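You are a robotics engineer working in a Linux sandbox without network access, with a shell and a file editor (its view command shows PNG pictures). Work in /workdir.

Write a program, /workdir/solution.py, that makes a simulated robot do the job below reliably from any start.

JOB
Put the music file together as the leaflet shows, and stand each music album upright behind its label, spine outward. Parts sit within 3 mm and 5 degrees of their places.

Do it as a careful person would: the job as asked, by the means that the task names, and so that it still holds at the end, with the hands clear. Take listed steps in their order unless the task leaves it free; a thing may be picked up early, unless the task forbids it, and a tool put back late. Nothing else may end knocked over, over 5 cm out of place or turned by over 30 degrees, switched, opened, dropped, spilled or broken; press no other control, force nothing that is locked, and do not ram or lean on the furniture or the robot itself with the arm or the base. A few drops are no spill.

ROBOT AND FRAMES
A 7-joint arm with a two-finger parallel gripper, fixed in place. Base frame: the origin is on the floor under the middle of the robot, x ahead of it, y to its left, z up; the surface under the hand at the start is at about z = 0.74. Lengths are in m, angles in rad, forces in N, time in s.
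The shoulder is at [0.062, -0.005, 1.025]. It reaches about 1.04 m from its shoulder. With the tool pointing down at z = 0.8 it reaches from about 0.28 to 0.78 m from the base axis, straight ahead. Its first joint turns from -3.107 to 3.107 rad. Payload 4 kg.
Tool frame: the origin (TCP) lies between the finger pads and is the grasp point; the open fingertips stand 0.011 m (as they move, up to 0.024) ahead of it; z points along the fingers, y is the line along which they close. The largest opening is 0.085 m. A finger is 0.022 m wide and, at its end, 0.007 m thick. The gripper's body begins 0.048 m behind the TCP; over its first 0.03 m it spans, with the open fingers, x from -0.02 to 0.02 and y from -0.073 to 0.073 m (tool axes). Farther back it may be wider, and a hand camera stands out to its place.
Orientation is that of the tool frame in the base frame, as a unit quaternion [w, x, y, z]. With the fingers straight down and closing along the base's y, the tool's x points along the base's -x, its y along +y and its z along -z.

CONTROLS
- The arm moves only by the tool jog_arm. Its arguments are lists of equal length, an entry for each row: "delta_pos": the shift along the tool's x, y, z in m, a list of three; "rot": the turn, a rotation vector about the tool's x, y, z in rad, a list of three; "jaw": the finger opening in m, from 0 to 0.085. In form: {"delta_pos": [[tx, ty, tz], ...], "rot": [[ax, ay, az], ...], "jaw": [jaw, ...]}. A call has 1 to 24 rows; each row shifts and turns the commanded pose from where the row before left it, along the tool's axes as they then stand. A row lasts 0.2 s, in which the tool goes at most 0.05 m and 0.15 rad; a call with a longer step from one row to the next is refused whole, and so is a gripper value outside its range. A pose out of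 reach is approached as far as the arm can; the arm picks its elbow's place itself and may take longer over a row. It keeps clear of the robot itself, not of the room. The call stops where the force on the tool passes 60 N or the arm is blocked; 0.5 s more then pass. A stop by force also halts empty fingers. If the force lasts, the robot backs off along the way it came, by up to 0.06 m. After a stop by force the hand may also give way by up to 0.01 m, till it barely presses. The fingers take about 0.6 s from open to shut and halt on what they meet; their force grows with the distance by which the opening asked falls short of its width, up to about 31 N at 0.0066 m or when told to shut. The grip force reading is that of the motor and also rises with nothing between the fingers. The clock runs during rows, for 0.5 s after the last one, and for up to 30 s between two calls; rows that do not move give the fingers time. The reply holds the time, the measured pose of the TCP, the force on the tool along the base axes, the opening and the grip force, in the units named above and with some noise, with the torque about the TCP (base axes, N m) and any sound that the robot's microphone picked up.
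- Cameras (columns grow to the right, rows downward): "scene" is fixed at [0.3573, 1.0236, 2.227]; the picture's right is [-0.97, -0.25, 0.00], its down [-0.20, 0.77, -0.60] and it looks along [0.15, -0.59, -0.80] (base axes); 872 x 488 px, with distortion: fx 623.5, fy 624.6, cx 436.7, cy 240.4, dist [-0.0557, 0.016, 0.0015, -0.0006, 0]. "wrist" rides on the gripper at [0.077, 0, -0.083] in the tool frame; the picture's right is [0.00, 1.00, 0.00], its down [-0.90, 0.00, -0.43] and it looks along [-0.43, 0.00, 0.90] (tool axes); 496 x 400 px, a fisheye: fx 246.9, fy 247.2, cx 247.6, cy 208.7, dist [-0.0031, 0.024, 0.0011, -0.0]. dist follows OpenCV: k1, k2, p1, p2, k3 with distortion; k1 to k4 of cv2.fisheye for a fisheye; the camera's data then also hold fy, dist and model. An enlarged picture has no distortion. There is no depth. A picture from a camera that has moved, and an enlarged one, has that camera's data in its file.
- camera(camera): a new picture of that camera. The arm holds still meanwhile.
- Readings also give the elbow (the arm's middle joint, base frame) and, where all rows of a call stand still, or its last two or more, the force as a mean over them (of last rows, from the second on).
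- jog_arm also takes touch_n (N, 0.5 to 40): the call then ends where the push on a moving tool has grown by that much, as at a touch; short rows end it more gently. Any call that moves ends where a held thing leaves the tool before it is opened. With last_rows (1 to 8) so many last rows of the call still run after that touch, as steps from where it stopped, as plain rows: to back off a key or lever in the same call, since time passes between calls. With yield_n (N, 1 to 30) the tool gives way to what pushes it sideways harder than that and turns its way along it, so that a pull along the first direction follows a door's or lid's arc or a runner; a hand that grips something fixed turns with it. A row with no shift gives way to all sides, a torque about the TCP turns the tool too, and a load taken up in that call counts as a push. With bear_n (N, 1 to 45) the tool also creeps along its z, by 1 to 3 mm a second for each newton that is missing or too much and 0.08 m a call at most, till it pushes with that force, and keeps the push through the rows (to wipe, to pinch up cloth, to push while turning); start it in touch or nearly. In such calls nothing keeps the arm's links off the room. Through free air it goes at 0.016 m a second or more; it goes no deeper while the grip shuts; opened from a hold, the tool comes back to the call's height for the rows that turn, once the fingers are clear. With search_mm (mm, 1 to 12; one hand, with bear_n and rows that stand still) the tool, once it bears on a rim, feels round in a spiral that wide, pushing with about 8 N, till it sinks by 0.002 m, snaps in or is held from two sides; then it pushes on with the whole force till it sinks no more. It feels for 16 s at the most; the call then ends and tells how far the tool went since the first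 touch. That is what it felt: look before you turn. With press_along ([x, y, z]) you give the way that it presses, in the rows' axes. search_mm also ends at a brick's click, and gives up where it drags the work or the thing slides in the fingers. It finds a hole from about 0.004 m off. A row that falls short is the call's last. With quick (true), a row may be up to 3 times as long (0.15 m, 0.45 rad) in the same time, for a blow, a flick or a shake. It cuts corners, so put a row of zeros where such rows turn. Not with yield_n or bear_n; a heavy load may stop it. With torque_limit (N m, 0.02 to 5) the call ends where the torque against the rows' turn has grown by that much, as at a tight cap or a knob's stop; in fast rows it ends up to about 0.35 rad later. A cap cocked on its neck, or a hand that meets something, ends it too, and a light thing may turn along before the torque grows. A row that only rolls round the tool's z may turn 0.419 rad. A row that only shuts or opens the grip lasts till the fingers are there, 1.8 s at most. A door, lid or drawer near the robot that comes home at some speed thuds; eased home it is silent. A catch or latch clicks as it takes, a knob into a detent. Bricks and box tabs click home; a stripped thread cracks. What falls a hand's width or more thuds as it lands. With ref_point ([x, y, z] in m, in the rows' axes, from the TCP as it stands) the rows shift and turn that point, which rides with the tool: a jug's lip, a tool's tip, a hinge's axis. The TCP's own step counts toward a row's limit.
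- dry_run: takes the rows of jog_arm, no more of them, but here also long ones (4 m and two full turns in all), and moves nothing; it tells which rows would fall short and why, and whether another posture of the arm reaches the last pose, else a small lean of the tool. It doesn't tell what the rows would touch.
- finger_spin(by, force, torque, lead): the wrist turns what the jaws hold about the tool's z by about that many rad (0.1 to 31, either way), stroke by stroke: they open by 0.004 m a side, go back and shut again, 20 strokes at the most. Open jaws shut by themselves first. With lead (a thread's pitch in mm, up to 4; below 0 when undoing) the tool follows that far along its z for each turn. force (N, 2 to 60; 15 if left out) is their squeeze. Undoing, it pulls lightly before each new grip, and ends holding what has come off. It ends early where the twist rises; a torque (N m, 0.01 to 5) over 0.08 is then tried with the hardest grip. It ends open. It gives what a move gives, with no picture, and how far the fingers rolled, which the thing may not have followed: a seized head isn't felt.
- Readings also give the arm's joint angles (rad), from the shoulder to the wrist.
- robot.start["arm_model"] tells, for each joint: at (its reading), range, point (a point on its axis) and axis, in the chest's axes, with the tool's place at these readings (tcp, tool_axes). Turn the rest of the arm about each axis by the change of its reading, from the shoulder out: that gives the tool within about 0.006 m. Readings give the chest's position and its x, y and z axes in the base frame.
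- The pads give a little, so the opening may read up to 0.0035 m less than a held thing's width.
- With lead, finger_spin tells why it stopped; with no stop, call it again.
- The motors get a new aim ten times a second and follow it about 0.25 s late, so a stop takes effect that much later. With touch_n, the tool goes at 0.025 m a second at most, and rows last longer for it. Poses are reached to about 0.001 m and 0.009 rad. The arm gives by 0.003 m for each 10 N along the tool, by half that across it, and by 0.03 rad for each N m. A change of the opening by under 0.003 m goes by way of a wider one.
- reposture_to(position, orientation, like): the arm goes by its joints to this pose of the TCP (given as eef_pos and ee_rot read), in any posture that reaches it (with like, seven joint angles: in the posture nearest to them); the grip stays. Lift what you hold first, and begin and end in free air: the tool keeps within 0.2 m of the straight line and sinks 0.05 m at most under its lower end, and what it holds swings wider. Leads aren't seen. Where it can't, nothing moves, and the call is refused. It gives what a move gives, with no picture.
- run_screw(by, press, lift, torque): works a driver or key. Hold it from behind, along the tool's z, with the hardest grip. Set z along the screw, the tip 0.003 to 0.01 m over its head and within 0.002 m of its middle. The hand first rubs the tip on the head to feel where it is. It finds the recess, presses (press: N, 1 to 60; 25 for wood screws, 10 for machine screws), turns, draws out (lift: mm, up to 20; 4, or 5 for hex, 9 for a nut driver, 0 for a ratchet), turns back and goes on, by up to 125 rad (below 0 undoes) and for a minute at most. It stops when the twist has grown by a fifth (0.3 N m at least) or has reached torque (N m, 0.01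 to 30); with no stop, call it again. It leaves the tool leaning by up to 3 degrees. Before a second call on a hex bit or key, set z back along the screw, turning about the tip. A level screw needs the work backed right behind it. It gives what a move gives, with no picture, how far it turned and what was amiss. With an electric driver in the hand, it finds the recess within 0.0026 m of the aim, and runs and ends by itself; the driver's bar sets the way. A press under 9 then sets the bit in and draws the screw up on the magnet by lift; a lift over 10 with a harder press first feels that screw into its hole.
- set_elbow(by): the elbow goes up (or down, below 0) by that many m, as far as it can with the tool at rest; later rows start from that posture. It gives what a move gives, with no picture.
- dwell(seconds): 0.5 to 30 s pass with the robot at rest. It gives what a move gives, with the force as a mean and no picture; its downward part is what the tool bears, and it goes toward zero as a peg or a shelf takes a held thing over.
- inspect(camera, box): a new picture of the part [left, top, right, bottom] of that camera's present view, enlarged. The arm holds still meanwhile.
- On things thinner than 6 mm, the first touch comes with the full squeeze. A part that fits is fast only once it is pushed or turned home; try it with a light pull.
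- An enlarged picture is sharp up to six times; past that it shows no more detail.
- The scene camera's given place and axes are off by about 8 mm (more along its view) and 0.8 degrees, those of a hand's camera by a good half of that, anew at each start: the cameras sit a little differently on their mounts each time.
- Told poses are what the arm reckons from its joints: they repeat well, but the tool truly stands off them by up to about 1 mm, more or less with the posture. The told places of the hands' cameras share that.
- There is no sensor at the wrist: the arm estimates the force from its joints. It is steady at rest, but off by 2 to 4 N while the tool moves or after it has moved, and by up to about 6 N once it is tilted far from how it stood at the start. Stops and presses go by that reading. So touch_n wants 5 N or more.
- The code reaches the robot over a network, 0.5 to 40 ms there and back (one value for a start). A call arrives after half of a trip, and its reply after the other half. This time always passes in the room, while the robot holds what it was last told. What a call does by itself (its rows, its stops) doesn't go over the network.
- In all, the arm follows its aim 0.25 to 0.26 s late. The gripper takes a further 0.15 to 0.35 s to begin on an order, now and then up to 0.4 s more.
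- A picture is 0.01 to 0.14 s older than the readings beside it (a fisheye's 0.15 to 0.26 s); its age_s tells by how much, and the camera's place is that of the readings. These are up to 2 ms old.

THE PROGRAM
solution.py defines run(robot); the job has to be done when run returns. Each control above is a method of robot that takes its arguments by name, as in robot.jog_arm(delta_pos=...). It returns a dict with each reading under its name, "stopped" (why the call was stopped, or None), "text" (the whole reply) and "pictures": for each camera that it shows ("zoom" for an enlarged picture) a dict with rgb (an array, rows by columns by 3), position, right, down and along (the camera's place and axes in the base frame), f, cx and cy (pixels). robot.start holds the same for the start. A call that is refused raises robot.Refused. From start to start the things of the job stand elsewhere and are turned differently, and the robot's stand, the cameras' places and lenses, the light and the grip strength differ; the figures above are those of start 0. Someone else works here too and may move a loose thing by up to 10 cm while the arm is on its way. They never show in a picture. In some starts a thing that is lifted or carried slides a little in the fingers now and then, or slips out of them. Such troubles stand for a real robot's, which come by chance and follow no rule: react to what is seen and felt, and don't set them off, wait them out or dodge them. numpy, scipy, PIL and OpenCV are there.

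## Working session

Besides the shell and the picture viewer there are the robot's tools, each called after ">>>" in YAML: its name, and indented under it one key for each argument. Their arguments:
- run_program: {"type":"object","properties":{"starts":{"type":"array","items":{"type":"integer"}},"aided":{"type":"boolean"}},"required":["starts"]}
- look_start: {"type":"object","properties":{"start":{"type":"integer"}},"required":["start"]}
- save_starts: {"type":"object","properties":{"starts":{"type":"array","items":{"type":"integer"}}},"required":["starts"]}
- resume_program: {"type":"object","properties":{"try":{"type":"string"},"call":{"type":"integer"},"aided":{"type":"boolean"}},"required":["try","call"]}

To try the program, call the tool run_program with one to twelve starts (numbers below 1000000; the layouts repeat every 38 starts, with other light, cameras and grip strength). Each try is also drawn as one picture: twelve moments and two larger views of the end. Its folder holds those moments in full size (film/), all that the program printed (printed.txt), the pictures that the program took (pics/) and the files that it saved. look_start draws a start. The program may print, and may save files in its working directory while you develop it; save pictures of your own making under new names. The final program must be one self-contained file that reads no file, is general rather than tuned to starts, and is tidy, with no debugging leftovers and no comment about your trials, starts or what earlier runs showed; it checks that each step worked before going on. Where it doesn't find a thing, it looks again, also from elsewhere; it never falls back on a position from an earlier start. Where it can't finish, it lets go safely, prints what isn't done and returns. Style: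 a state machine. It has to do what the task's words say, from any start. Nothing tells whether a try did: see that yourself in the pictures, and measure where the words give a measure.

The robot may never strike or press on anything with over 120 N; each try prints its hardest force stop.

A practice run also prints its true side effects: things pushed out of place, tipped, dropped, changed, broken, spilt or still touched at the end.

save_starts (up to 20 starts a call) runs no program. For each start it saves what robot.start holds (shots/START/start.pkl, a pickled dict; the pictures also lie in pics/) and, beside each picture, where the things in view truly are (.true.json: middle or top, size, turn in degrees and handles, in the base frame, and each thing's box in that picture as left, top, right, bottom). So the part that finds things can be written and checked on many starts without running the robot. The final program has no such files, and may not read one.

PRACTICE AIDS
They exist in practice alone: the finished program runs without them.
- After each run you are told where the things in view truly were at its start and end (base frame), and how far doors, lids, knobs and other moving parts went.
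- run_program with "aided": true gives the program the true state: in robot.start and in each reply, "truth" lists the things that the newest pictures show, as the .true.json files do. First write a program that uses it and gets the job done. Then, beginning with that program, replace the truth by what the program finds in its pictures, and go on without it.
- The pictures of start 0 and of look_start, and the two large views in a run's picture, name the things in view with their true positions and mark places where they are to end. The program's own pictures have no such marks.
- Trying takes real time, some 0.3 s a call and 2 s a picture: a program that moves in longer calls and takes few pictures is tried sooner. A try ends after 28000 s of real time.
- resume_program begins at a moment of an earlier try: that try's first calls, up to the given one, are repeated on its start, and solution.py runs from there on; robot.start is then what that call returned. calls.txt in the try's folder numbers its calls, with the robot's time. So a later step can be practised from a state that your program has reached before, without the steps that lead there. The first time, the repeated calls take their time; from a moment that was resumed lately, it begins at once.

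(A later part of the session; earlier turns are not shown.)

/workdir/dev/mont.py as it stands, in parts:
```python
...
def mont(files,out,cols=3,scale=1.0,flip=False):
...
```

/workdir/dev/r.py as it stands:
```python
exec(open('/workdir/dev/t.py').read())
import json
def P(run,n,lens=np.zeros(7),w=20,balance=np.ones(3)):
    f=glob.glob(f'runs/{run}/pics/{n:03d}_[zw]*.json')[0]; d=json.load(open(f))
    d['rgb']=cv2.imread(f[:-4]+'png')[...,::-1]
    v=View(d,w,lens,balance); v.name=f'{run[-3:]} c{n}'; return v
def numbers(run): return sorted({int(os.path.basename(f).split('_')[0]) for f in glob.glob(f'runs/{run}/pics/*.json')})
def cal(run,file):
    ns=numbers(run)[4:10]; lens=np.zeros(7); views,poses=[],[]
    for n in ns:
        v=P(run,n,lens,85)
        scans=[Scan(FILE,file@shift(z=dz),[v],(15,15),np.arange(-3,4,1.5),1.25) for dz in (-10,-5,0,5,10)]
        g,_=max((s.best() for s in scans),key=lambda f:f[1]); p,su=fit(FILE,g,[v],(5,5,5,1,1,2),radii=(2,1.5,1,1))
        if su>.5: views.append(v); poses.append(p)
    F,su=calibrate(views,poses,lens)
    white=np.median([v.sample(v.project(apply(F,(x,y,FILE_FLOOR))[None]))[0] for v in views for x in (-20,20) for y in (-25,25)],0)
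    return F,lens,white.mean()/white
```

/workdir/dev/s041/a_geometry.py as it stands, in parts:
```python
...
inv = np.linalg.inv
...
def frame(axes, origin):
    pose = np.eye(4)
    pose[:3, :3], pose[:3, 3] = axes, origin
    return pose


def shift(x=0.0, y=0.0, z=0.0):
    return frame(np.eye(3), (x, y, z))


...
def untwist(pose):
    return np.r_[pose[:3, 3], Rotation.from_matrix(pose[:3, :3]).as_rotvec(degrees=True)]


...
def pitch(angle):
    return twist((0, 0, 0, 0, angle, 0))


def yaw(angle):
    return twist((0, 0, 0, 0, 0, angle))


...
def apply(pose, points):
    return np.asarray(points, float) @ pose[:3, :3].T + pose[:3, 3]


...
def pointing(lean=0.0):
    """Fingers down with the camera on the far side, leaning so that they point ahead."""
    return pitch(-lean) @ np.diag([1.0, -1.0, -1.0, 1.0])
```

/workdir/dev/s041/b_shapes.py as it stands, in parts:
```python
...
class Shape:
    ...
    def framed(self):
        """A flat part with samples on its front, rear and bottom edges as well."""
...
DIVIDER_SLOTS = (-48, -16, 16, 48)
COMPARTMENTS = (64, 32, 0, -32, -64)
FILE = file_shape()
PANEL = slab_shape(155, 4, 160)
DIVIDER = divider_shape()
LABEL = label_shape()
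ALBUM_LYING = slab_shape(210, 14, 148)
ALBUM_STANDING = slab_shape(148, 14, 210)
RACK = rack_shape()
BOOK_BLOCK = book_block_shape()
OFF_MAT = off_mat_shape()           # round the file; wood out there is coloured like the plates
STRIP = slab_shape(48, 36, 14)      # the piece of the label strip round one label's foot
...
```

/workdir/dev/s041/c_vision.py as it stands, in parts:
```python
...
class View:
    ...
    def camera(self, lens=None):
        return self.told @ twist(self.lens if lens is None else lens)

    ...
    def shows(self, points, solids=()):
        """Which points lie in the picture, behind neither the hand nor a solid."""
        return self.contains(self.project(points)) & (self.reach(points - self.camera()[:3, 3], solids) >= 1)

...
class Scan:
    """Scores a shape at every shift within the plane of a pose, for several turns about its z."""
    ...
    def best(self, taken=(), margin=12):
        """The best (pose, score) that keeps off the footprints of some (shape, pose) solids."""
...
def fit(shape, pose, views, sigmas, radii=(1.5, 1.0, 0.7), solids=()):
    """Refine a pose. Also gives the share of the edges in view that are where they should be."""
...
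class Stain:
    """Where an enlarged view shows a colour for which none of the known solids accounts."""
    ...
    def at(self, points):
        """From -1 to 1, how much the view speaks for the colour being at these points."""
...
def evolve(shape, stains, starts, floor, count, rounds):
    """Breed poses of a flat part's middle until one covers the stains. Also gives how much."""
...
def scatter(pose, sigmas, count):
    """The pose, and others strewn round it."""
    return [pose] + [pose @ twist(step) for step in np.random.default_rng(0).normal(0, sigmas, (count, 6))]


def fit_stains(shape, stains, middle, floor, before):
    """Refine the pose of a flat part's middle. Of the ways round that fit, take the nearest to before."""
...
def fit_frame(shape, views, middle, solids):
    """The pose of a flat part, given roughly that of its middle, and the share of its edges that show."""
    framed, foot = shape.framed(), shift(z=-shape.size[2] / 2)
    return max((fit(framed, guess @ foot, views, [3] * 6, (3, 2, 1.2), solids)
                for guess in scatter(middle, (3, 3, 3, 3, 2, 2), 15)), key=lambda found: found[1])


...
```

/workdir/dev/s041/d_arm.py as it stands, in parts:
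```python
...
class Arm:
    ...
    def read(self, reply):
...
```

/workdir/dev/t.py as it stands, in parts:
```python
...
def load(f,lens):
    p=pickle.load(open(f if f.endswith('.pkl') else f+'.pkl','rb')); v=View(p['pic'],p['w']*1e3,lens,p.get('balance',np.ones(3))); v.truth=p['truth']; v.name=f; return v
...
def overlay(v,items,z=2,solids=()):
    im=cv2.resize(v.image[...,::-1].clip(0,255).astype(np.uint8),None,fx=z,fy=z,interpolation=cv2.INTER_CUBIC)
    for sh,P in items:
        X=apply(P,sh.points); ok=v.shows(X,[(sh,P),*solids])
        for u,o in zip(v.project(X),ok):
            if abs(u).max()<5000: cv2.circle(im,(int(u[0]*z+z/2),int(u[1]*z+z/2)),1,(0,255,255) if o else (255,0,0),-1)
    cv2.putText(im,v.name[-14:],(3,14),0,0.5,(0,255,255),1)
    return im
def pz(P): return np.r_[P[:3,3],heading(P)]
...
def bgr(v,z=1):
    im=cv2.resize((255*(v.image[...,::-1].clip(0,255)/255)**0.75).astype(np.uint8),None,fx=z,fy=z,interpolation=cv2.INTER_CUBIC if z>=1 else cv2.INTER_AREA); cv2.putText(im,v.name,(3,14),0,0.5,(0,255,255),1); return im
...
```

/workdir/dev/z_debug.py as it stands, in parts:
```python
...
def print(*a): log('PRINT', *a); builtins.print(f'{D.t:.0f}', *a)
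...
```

View /workdir/pics/a.png

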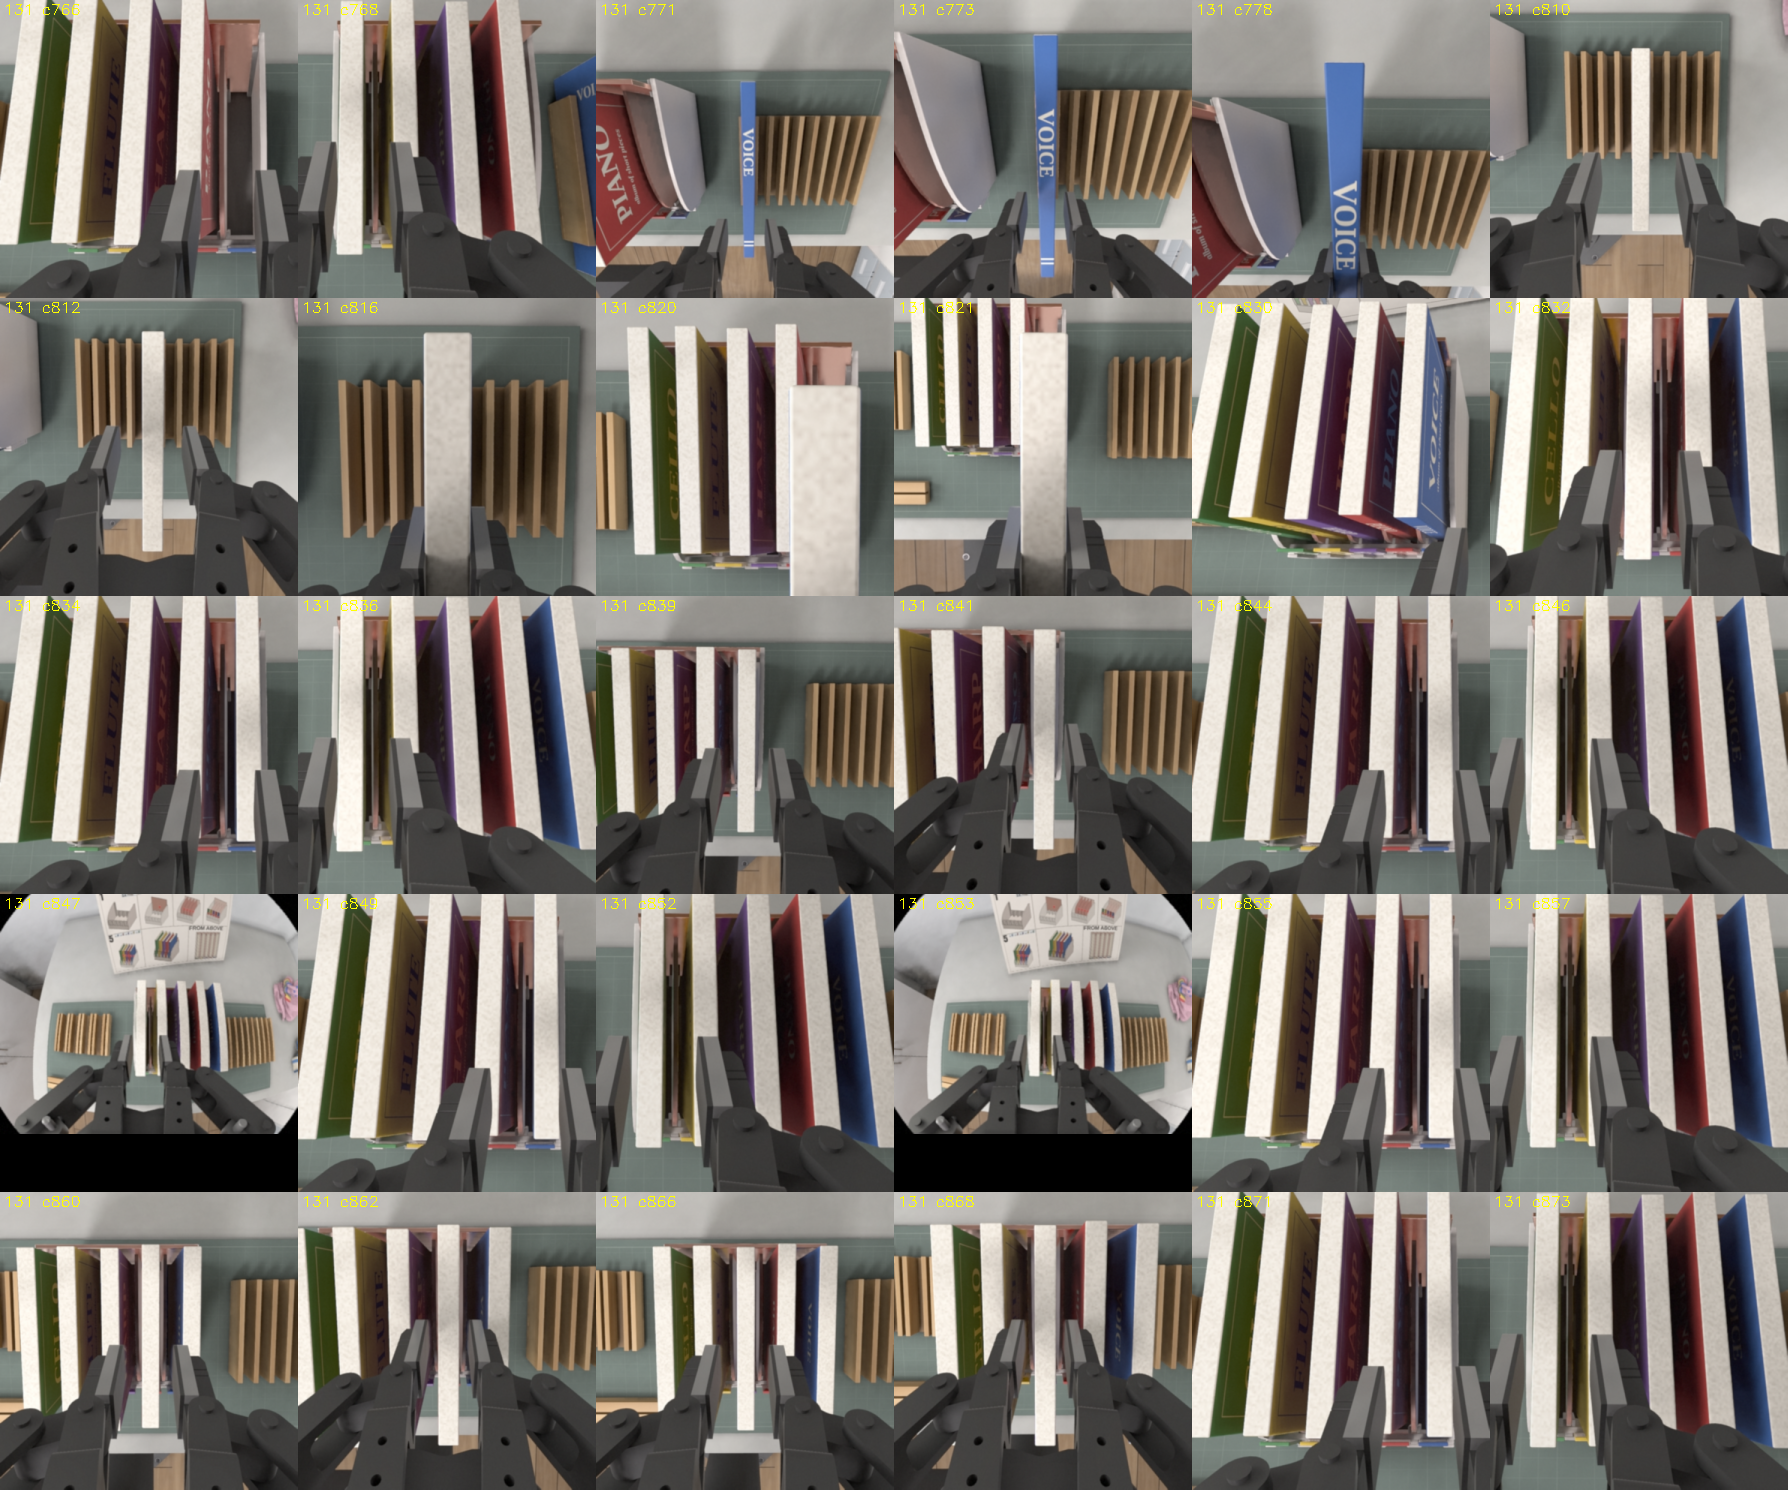

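```bash
cd /workdir; cat > dev/t44.py <<'EOF'
exec(open('/workdir/dev/r.py').read())
run='042_start131'
F,lens,bal=cal(run,shift(524,-50,747)); print(pz(F),lens)
F=shift(1.0)@F
solids=[(PANEL,F@shift(82.8,0,12)@yaw(90))]+[(DIVIDER,F@shift(1.5,y,12)) for y in DIVIDER_SLOTS]+[(LABEL,F@shift(-84.9,y,48)@yaw(90)) for y in COMPARTMENTS]
alb=[(ALBUM_STANDING,F@shift(1.4,y,12)) for y in COMPARTMENTS]
for ns,w in (((820,),14),((830,832),19),((834,836),19),((844,846),36),((849,852),36),((855,857),36),((871,873),36)):
    views=[P(run,n,lens,w,bal) for n in ns]; S=solids+alb
    p,s=fit(FILE,F,views,(2,2,.3,0,0,1),solids=S)
    g,sc=Scan(FILE,F,views,(14,14),np.arange(-4,5,1.),1.,solids=S).best(); q,s2=fit(FILE,g,views,(2,2,.3,0,0,1),solids=S)
    print(ns,[v.camera()[:3,3].round() for v in views],'n',[int(v.shows(apply(F,FILE.points),[(FILE,F),*S]).sum()) for v in views],untwist(inv(F)@p)[[0,1,2,5]],round(s,2),untwist(inv(F)@q)[[0,1,2,5]],round(s2,2))
    if len(ns)==2:
        out=[]
        for sh,goal in alb:
            So=solids+[a for a in alb if a[1] is not goal]
            scans=[Scan(sh,goal@shift(z=dz),views,(4,14),(-2,-1,0,1,2),.75,None,So) for dz in (0,3,7,12,18,26)]
            gs=sorted((s.best() for s in scans),key=lambda f:-f[1])[:3]
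            fits=[(*fit(sh,a,views,(2,2,2,0,.5,1),radii=(1,.8),solids=So),s) for a,s in gs]
            Q,su,s=max(fits,key=lambda f:f[1]+f[2]/2); out.append(f'{np.round(untwist(inv(goal)@Q)[:3],1)} {su:.2f}')
        print('    ',' '.join(out))
EOF
time python3 dev/t44.py
```

```text
[524.71 -49.96 746.68  -0.13] [ 2.15  1.03 -3.07  0.08  0.12 -0.15 -0.51]
(820,) [array([ 461., -115., 1306.])] n [142] [-0.87 -0.24  0.27 -0.2 ] 0.43 [-5.7  -3.13  0.37  0.39] 0.22
(830, 832) [array([ 422., -170., 1180.]), array([ 483.,  -60., 1179.])] n [107, 38] [-0.54 -0.28  0.42 -0.22] 0.6 [-0.54 -0.28  0.42 -0.22] 0.6
     [-0.2  0.3 -1. ] 1.00 [ 0.4  1.  -0.9] 1.00 [-0.9 -0.7 -0.7] 1.00 [ 1.  -0.6 -0.5] 1.00 [-0.5 -1.2 -0.6] 1.00
(834, 836) [array([ 467., -106., 1180.]), array([ 489.,    4., 1180.])] n [62, 56] [-0.75  0.42  1.03  0.08] 0.42 [-0.75  0.42  1.03  0.08] 0.42
     [-1.4  0.5 -0.7] 1.00 [-1.5  1.1 -0.5] 1.00 [-1.5 -0.5 -0.5] 1.00 [-1.5 -0.3 -0.5] 1.00 [-2.2 -1.  -0.6] 1.00
(844, 846) [array([ 466., -106., 1181.]), array([ 488.,    4., 1181.])] n [83, 65] [-0.39  0.27  0.55 -0.04] 0.36 [-0.39  0.27  0.55 -0.04] 0.36
     [-0.6  0.2 -1. ] 1.00 [-1.5  0.9 -0.8] 0.93 [-1.5 -0.7 -0.7] 1.00 [-2.4 -0.6 -0.5] 0.95 [-2.1 -1.3 -0.6] 1.00
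(849, 852) [array([ 467., -107., 1181.]), array([ 488.,    4., 1181.])] n [82, 64] [-0.62  0.46  0.23  0.13] 0.38 [-0.62  0.46  0.23  0.13] 0.38
     [-1.4  0.3 -1.4] 1.00 [-1.5  0.9 -1.4] 0.94 [-1.5 -0.8 -1.3] 1.00 [-2.8 -0.7 -1.2] 0.93 [-2.5 -1.5 -1.4] 1.00
(855, 857) [array([ 466., -106., 1180.]), array([ 488.,    4., 1181.])] n [83, 64] [-0.51  0.58  0.39  0.11] 0.39 [ 0.77 -0.17  0.52  0.93] 0.28
     [-1.4  0.4 -1.4] 1.00 [-1.5  1.  -1.3] 0.94 [-4.6 -0.7 -1.2] 0.96 [-3.  -0.6 -1.2] 0.89 [-2.9 -1.4 -1.2] 0.91
(871, 873) [array([ 467., -107., 1181.]), array([ 488.,    4., 1181.])] n [82, 64] [-0.75  0.31  0.49  0.04] 0.41 [-0.75  0.31  0.49  0.04] 0.41
     [-1.5  0.1 -0.9] 1.00 [-0.8  0.9 -0.8] 0.95 [-1.5 -0.7 -0.9] 1.00 [-3.6 -0.6 -0.8] 0.89 [-1.2 -1.3 -1. ] 0.98
real	0m20.371s
user	0m20.698s
sys	0m0.157s
```

```bash
cd /workdir; python3 - <<'EOF'
exec(open('/workdir/dev/r.py').read())
run='042_start133'; ns=numbers(run); print(ns[20:50])
mont([bgr(P(run,n),0.75) for n in ns[21:45]],'pics/a.png',5)
EOF
```

```text
[71, 73, 77, 79, 88, 91, 95, 98, 102, 105, 109, 113, 126, 129, 133, 136, 140, 143, 147, 151, 174, 176, 180, 182, 186, 187, 189, 190, 203, 206]
```

View /workdir/pics/a.png

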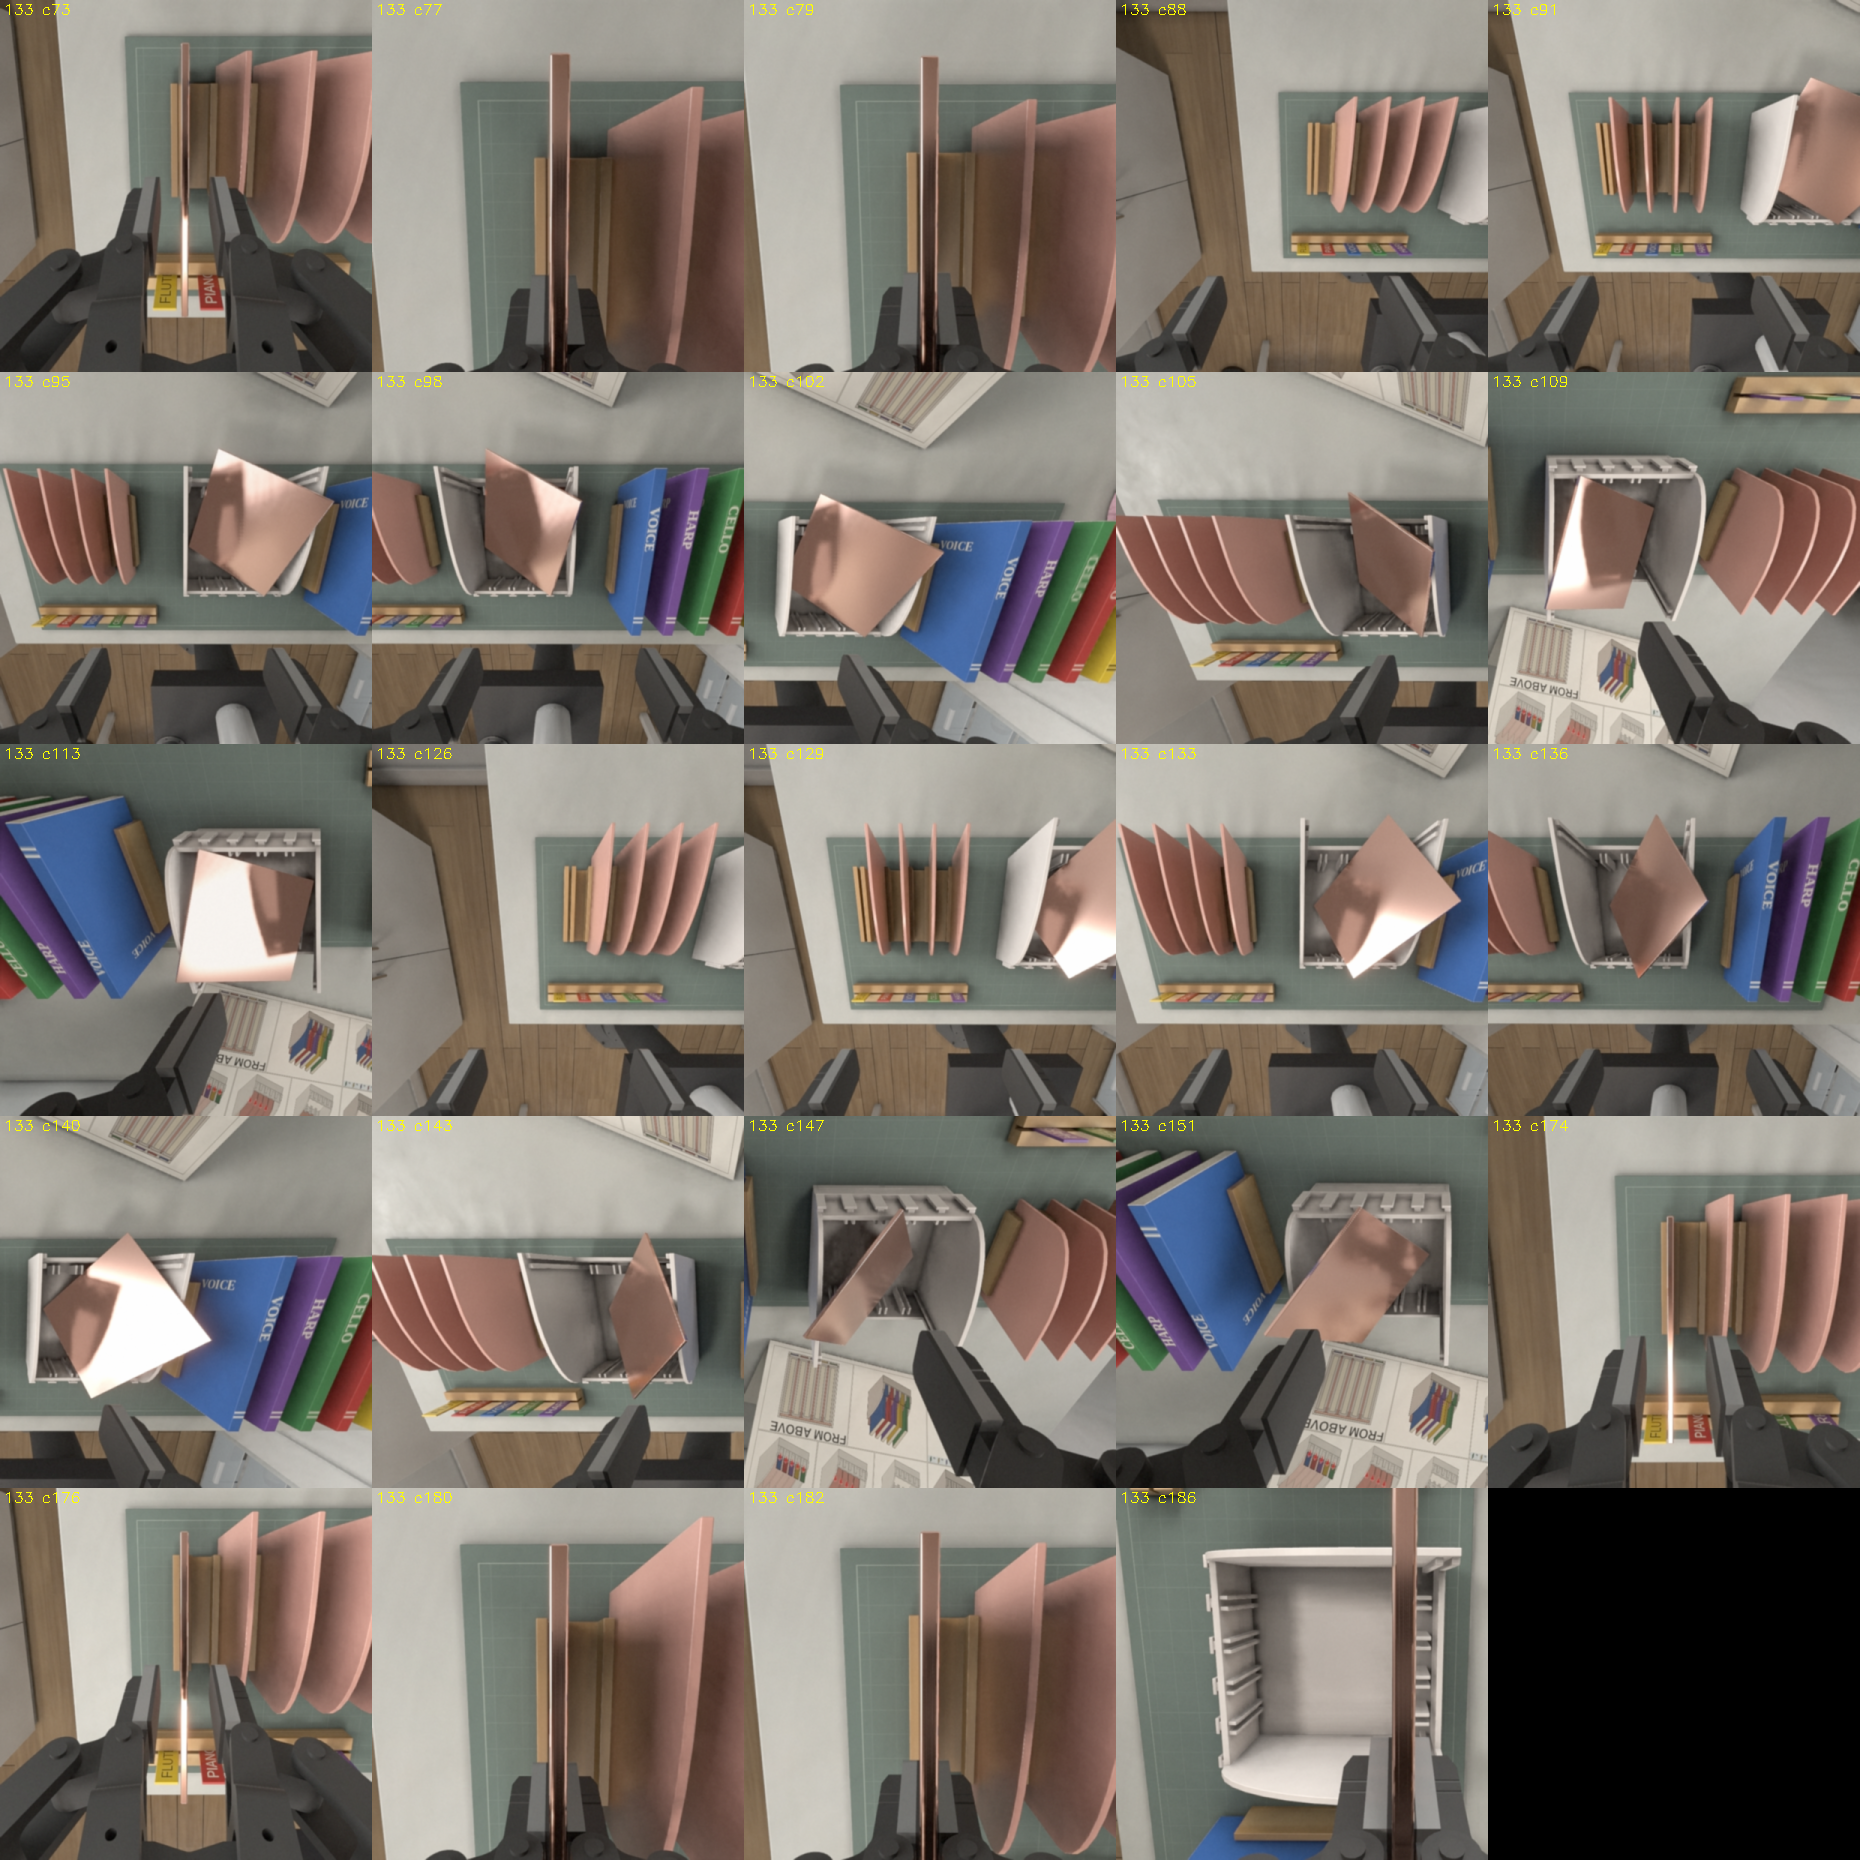

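```bash
cd /workdir; cat > dev/t45.py <<'EOF'
exec(open('/workdir/dev/r.py').read())
run='042_start133'
F,lens,bal=cal(run,shift(524,50,747)); print(pz(F),lens); pickle.dump((F,lens,bal),open('dev/x/c133.pk','wb'))
S=[(DIVIDER,F@shift(11,y,6)) for y in (178,218,258,298)]+[(ALBUM_LYING,F@shift(-19,-173-46*k,6)) for k in range(5)]+[(FILE,F),(RACK,F@shift(11,258)),(BOOK_BLOCK,F@shift(-19,-265))]+[(STRIP,F@shift(-154,164+48*k,6)@yaw(90)) for k in range(5)]
alike=[s for s in S+[(OFF_MAT,F)] if s[0] in (DIVIDER,RACK,BOOK_BLOCK,STRIP,OFF_MAT)]
res=[]
for ns in ((88,91,95,98,102,105,109,113),(126,129,133,136,140,143,147,151)):
    t0=time.time()
    stains=[Stain(P(run,n,lens,85,bal),'copper',S,alike) for n in ns]; floor=F[2,3]-6
    grid=apply(F,np.mgrid[-240:200:9,-540:540:9,0:210:12].reshape(3,-1).T)
    places=grid[np.argsort(-sum(s.at(grid) for s in stains[:4]))[:1000:5]]
    turns=scatter(F,(0,0,0,60,25,60),len(places)); starts=[frame(t[:3,:3],p) for t,p in zip(turns,places)]
    m,c=evolve(PANEL,stains[:4],starts,floor,250,60)
    m,_=evolve(PANEL,stains,scatter(m,[20]*6,60)+starts[::2],floor,250,60)
    m,c=fit_stains(PANEL,stains,m,floor,F); print(untwist(inv(F)@m),c,time.time()-t0)
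    views=[s.view for s in stains]
    for spin in (0,90):
        p,su=fit_frame(PANEL,views,m@pitch(spin),S)
        q,su2=fit(PANEL.framed(),p,views,[3]*6,(3,2,1.2,1),S)
        print('  spin',spin,untwist(inv(m@pitch(spin))@p@shift(z=80)),round(su,3),round(su2,3),time.time()-t0)
    res.append(m)
pickle.dump(res,open('dev/x/m133.pk','wb'))
EOF
time python3 dev/t45.py
```

```text
[524.15  50.19 746.73  -0.03] [-1.54 -4.15  0.96 -0.58 -0.09 -0.05 -0.51]
[ 18.91  -8.21  90.02  56.53 -28.17  -2.46] 0.6247685275661922 20.70739483833313
  spin 0 [ 0.2  -0.2  -1.44 -2.07 -0.69  2.7 ] 0.837 0.848 23.306214094161987
  spin 90 [ 0.22  0.3  -2.37 -2.45 -0.48 -0.56] 0.668 0.725 25.89782953262329
[ 13.43 -16.06  78.58  47.73  39.26   6.7 ] 0.42326871486300827 20.75199007987976
  spin 0 [-7.52  0.44 -1.42 -2.82  0.03  0.67] 0.428 0.442 23.28281855583191
  spin 90 [-1.95  2.11 -2.59  0.01  0.24  0.82] 0.371 0.357 25.865902185440063
real	0m57.270s
user	0m57.555s
sys	0m0.471s
```

```bash
cd /workdir; cat > dev/t46.py <<'EOF'
exec(open('/workdir/dev/r.py').read())
run='042_start133'
F,lens,bal=pickle.load(open('dev/x/c133.pk','rb')); print(bal)
S=[(DIVIDER,F@shift(11,y,6)) for y in (178,218,258,298)]+[(ALBUM_LYING,F@shift(-19,-173-46*k,6)) for k in range(5)]+[(FILE,F),(RACK,F@shift(11,258)),(BOOK_BLOCK,F@shift(-19,-265))]+[(STRIP,F@shift(-154,164+48*k,6)@yaw(90)) for k in range(5)]
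alike=[s for s in S+[(OFF_MAT,F)] if s[0] in (DIVIDER,RACK,BOOK_BLOCK,STRIP,OFF_MAT)]
like0=likeness
mode=float(sys.argv[1])
def likeness(rgb,colour):
    return np.maximum(like0(rgb,colour), mode*np.clip((np.max(rgb,-1)-225)/15,0,1))
ims=[]
for ns,m in zip(((88,91,95,98,102,105,109,113),(126,129,133,136,140,143,147,151)),pickle.load(open('dev/x/m133.pk','rb'))):
    t0=time.time()
    stains=[Stain(P(run,n,lens,85,bal),'copper',S,alike) for n in ns]; floor=F[2,3]-6
    m,c=fit_stains(PANEL,stains,m,floor,F); print(untwist(inv(F)@m),c,time.time()-t0)
    views=[s.view for s in stains]; best=[]
    for spin in (0,90):
        p,su=fit_frame(PANEL,views,m@pitch(spin),S)
        print('  spin',spin,untwist(inv(m@pitch(spin))@p@shift(z=80)),round(su,3),time.time()-t0); best.append((su,p))
    p=max(best,key=lambda b:b[0])[1]
    ims+=[overlay(views[k],[(PANEL.framed(),p)],1,S) for k in (2,4,7)]
mont(ims,f'pics/a{mode}.png',3)
EOF
python3 dev/t46.py 0.5 > /tmp/a & python3 dev/t46.py 0.8 > /tmp/b; wait; cat /tmp/a /tmp/b
```

```text
[0.93 1.   1.07]
[ 19.28  -7.97  89.14  56.73 -28.36  -2.49] 0.7277025949702339 15.015297174453735
  spin 0 [ 0.26  0.45 -0.69 -2.27 -0.51  2.71] 0.838 17.483211040496826
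  spin 90 [ 0.41  0.11 -2.36 -2.78 -0.42 -0.61] 0.647 19.995606899261475
[  9.25 -20.67  91.32  39.72 -40.9  -28.16] 0.5605930807536638 14.937341213226318
  spin 0 [ 1.17  2.42  1.79 -2.36  0.47  1.24] 0.835 17.136404275894165
  spin 90 [-3.49  1.42 -1.6  -1.17  0.31 -0.03] 0.623 19.377779245376587
[0.93 1.   1.07]
[ 18.98  -8.28  89.74  56.84 -28.3   -2.02] 0.7874186206515399 14.980189085006714
  spin 0 [ 0.23  0.07 -1.33 -2.47 -0.75  2.37] 0.84 17.467809915542603
  spin 90 [ 0.22  0.46 -2.32 -2.23 -0.54 -0.92] 0.658 20.01375722885132
[  9.29 -21.19  92.63  39.68 -40.7  -27.76] 0.6361535478452386 14.8046236038208
  spin 0 [ 0.27  1.84  0.99 -2.36  0.12  0.95] 0.845 16.980572938919067
  spin 90 [-0.16  0.51 -2.34 -1.98  0.19 -0.97] 0.612 19.229175090789795
```

View /workdir/pics/a0.5.png

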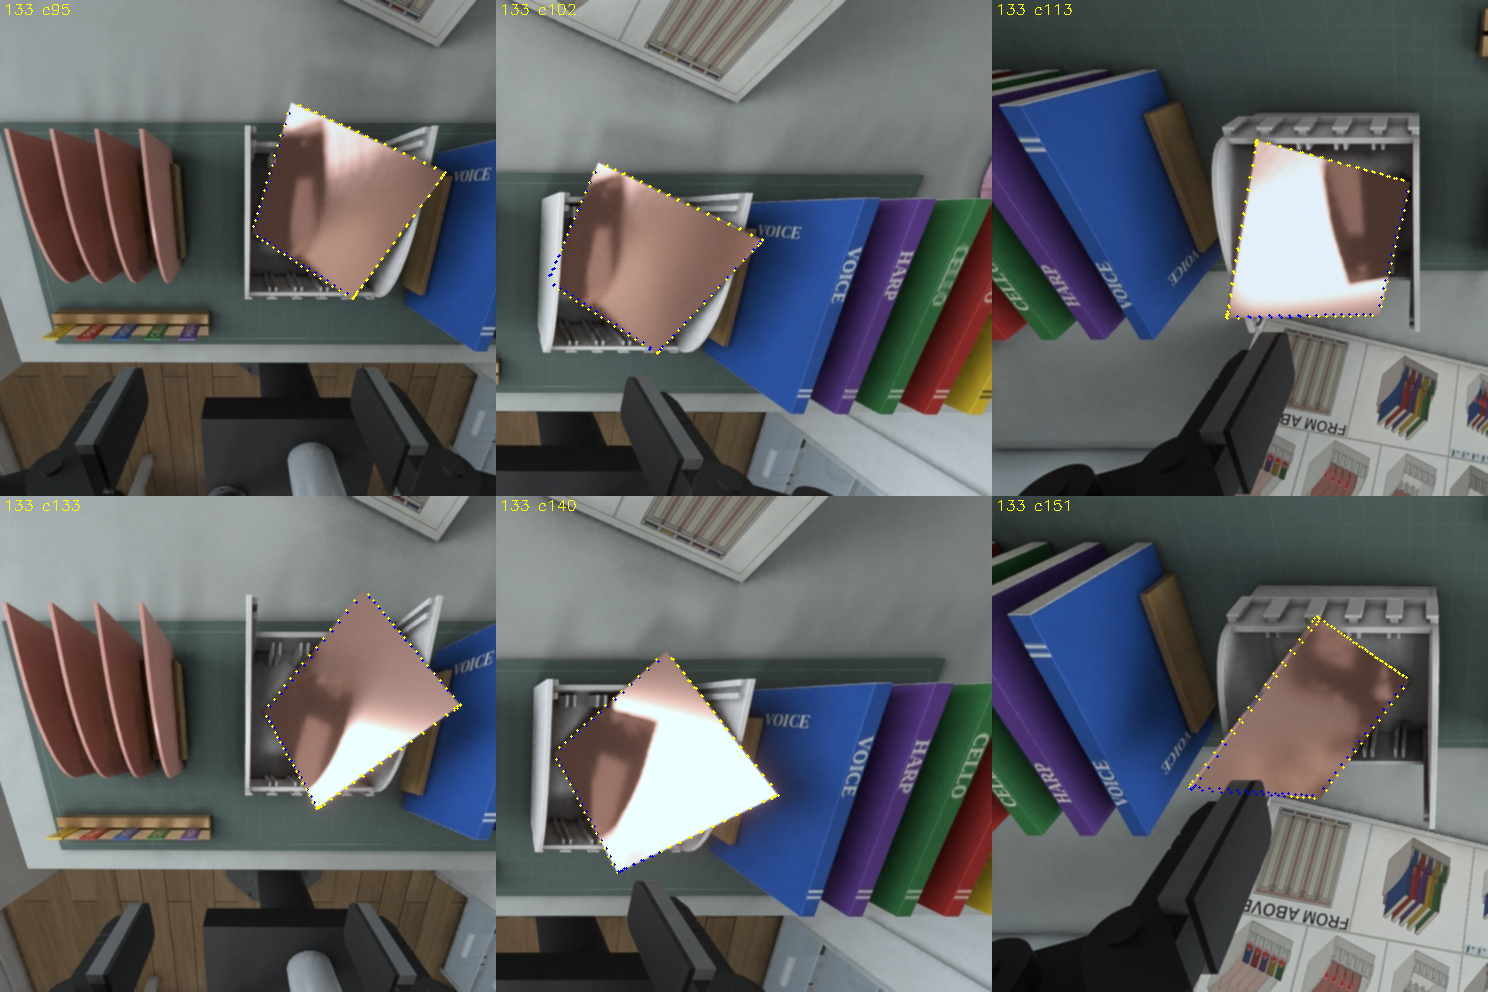

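```bash
cd /workdir; python3 - <<'EOF'
exec(open('/workdir/dev/r.py').read())
run='042_start124'; ns=numbers(run)
import json
rows=[]
for n in ns[28:110]:
    d=json.load(open(glob.glob(f'runs/{run}/pics/{n:03d}_[zw]*.json')[0])); rows.append(f"{n}:{int(d['position'][0]*1e3)},{int(d['position'][1]*1e3)},{int(d['position'][2]*1e3)}{'W' if 'model' in d else ''}")
print(' '.join(rows))
EOF
```

```text
116:762,0,1117 118:652,0,1118 123:685,297,1086 125:680,282,1018 129:681,281,969 131:681,281,1004 140:653,358,1175 143:653,218,1176 147:653,78,1176 150:652,-61,1176 154:673,167,1169 157:673,-92,1169 161:431,-53,1147 165:431,126,1148 187:680,281,1086 189:693,288,1018 192:694,287,969 194:694,287,1004 200:643,45,1145 201:643,45,1145 203:634,46,1089 204:634,46,1089 230:643,-8,1083 232:644,101,1082 237:684,256,1086 239:681,247,1017 242:683,247,969 244:683,247,1003 249:645,-49,1145 250:645,-48,1145 253:636,-49,1089 254:636,-49,1089 280:624,-103,1083 282:623,6,1083 286:684,215,1086 289:681,209,1018 292:683,208,968 294:683,209,1004 299:645,14,1144 300:645,14,1144 302:634,14,1089 305:657,14,1144 307:644,14,1145 308:644,14,1145 311:635,14,1089 312:635,14,1089 338:644,-40,1083 340:644,70,1083 344:684,177,1086 346:682,167,1017 349:683,167,969 351:683,167,1004 357:645,-17,1145 358:645,-17,1145 360:634,-17,1089 363:656,-17,1146 365:644,-18,1145 366:644,-18,1145 368:636,-17,1090 369:635,-17,1089 395:644,-72,1083 397:645,37,1083 402:470,362,1002 404:470,431,933 408:471,431,916 411:513,108,986 412:513,108,986 414:530,108,983 415:530,108,983 430:571,29,1055 432:461,29,1054 436:470,314,1002 438:469,383,933 442:470,383,916 445:514,44,987 446:514,44,987 448:530,44,983 449:530,44,983 464:570,-33,1056 466:460,-33,1055 470:469,266,1002 472:469,335,934
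```

```bash
cd /workdir; python3 - <<'EOF'
exec(open('/workdir/dev/r.py').read())
run='042_start124'
F,lens,bal=cal(run,shift(624,0,747)); print(pz(F),lens)
S=[(PANEL,F@shift(82.8,0,12)@yaw(90))]+[(DIVIDER,F@shift(1.5,y,12)) for y in (48,-48)]
ims=[]
for n in (299,302,305,307,311,357,360,363):
    v=P(run,n,lens,4,bal); SS=S+[(DIVIDER,v.tool@inv(shift(5,0,112)@pointing(20)))]+([(DIVIDER,F@shift(1.5,16,12))] if n>340 else [])
    p,s=fit(FILE,F,[v],(2,2,.3,0,0,1),solids=SS)
    g,sc=Scan(FILE,F,[v],(14,14),np.arange(-4,5,1.),1.,solids=SS).best(); q,s2=fit(FILE,g,[v],(2,2,.3,0,0,1),solids=SS)
    print(n,int(v.shows(apply(F,FILE.points),[(FILE,F),*SS]).sum()),untwist(inv(F)@p)[[0,1,2,5]],round(s,2),untwist(inv(F)@q)[[0,1,2,5]],round(s2,2))
    ims.append(overlay(v,[(FILE,F)],1,SS))
mont(ims,'pics/a.png',4)
EOF
```

```text
[623.54  -0.56 746.83  -0.14] [-2.71  1.66  5.01  0.05  0.05 -0.38 -0.54]
299 132 [-0.3   0.18  0.28 -0.01] 0.82 [-0.3   0.18  0.28 -0.01] 0.82
302 88 [-0.87  0.47  0.19 -0.07] 0.65 [11.87  0.71  0.62 -0.33] 0.63
305 116 [-0.71  0.08  0.43 -0.02] 0.81 [-0.71  0.08  0.43 -0.02] 0.81
307 132 [-0.18  0.2   0.2   0.01] 0.82 [-0.16  0.2   0.22  0.01] 0.82
311 88 [-0.62  0.2   0.3  -0.06] 0.6 [-0.15  0.16  0.33 -0.  ] 0.58
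357 128 [0.05 0.03 0.35 0.  ] 0.79 [0.05 0.03 0.35 0.  ] 0.79
360 82 [-0.25 -0.2   0.36 -0.04] 0.68 [11.94 -0.72  0.69  0.53] 0.69
363 113 [-0.53 -0.1   0.1  -0.07] 0.81 [-0.53 -0.1   0.1  -0.07] 0.81
```

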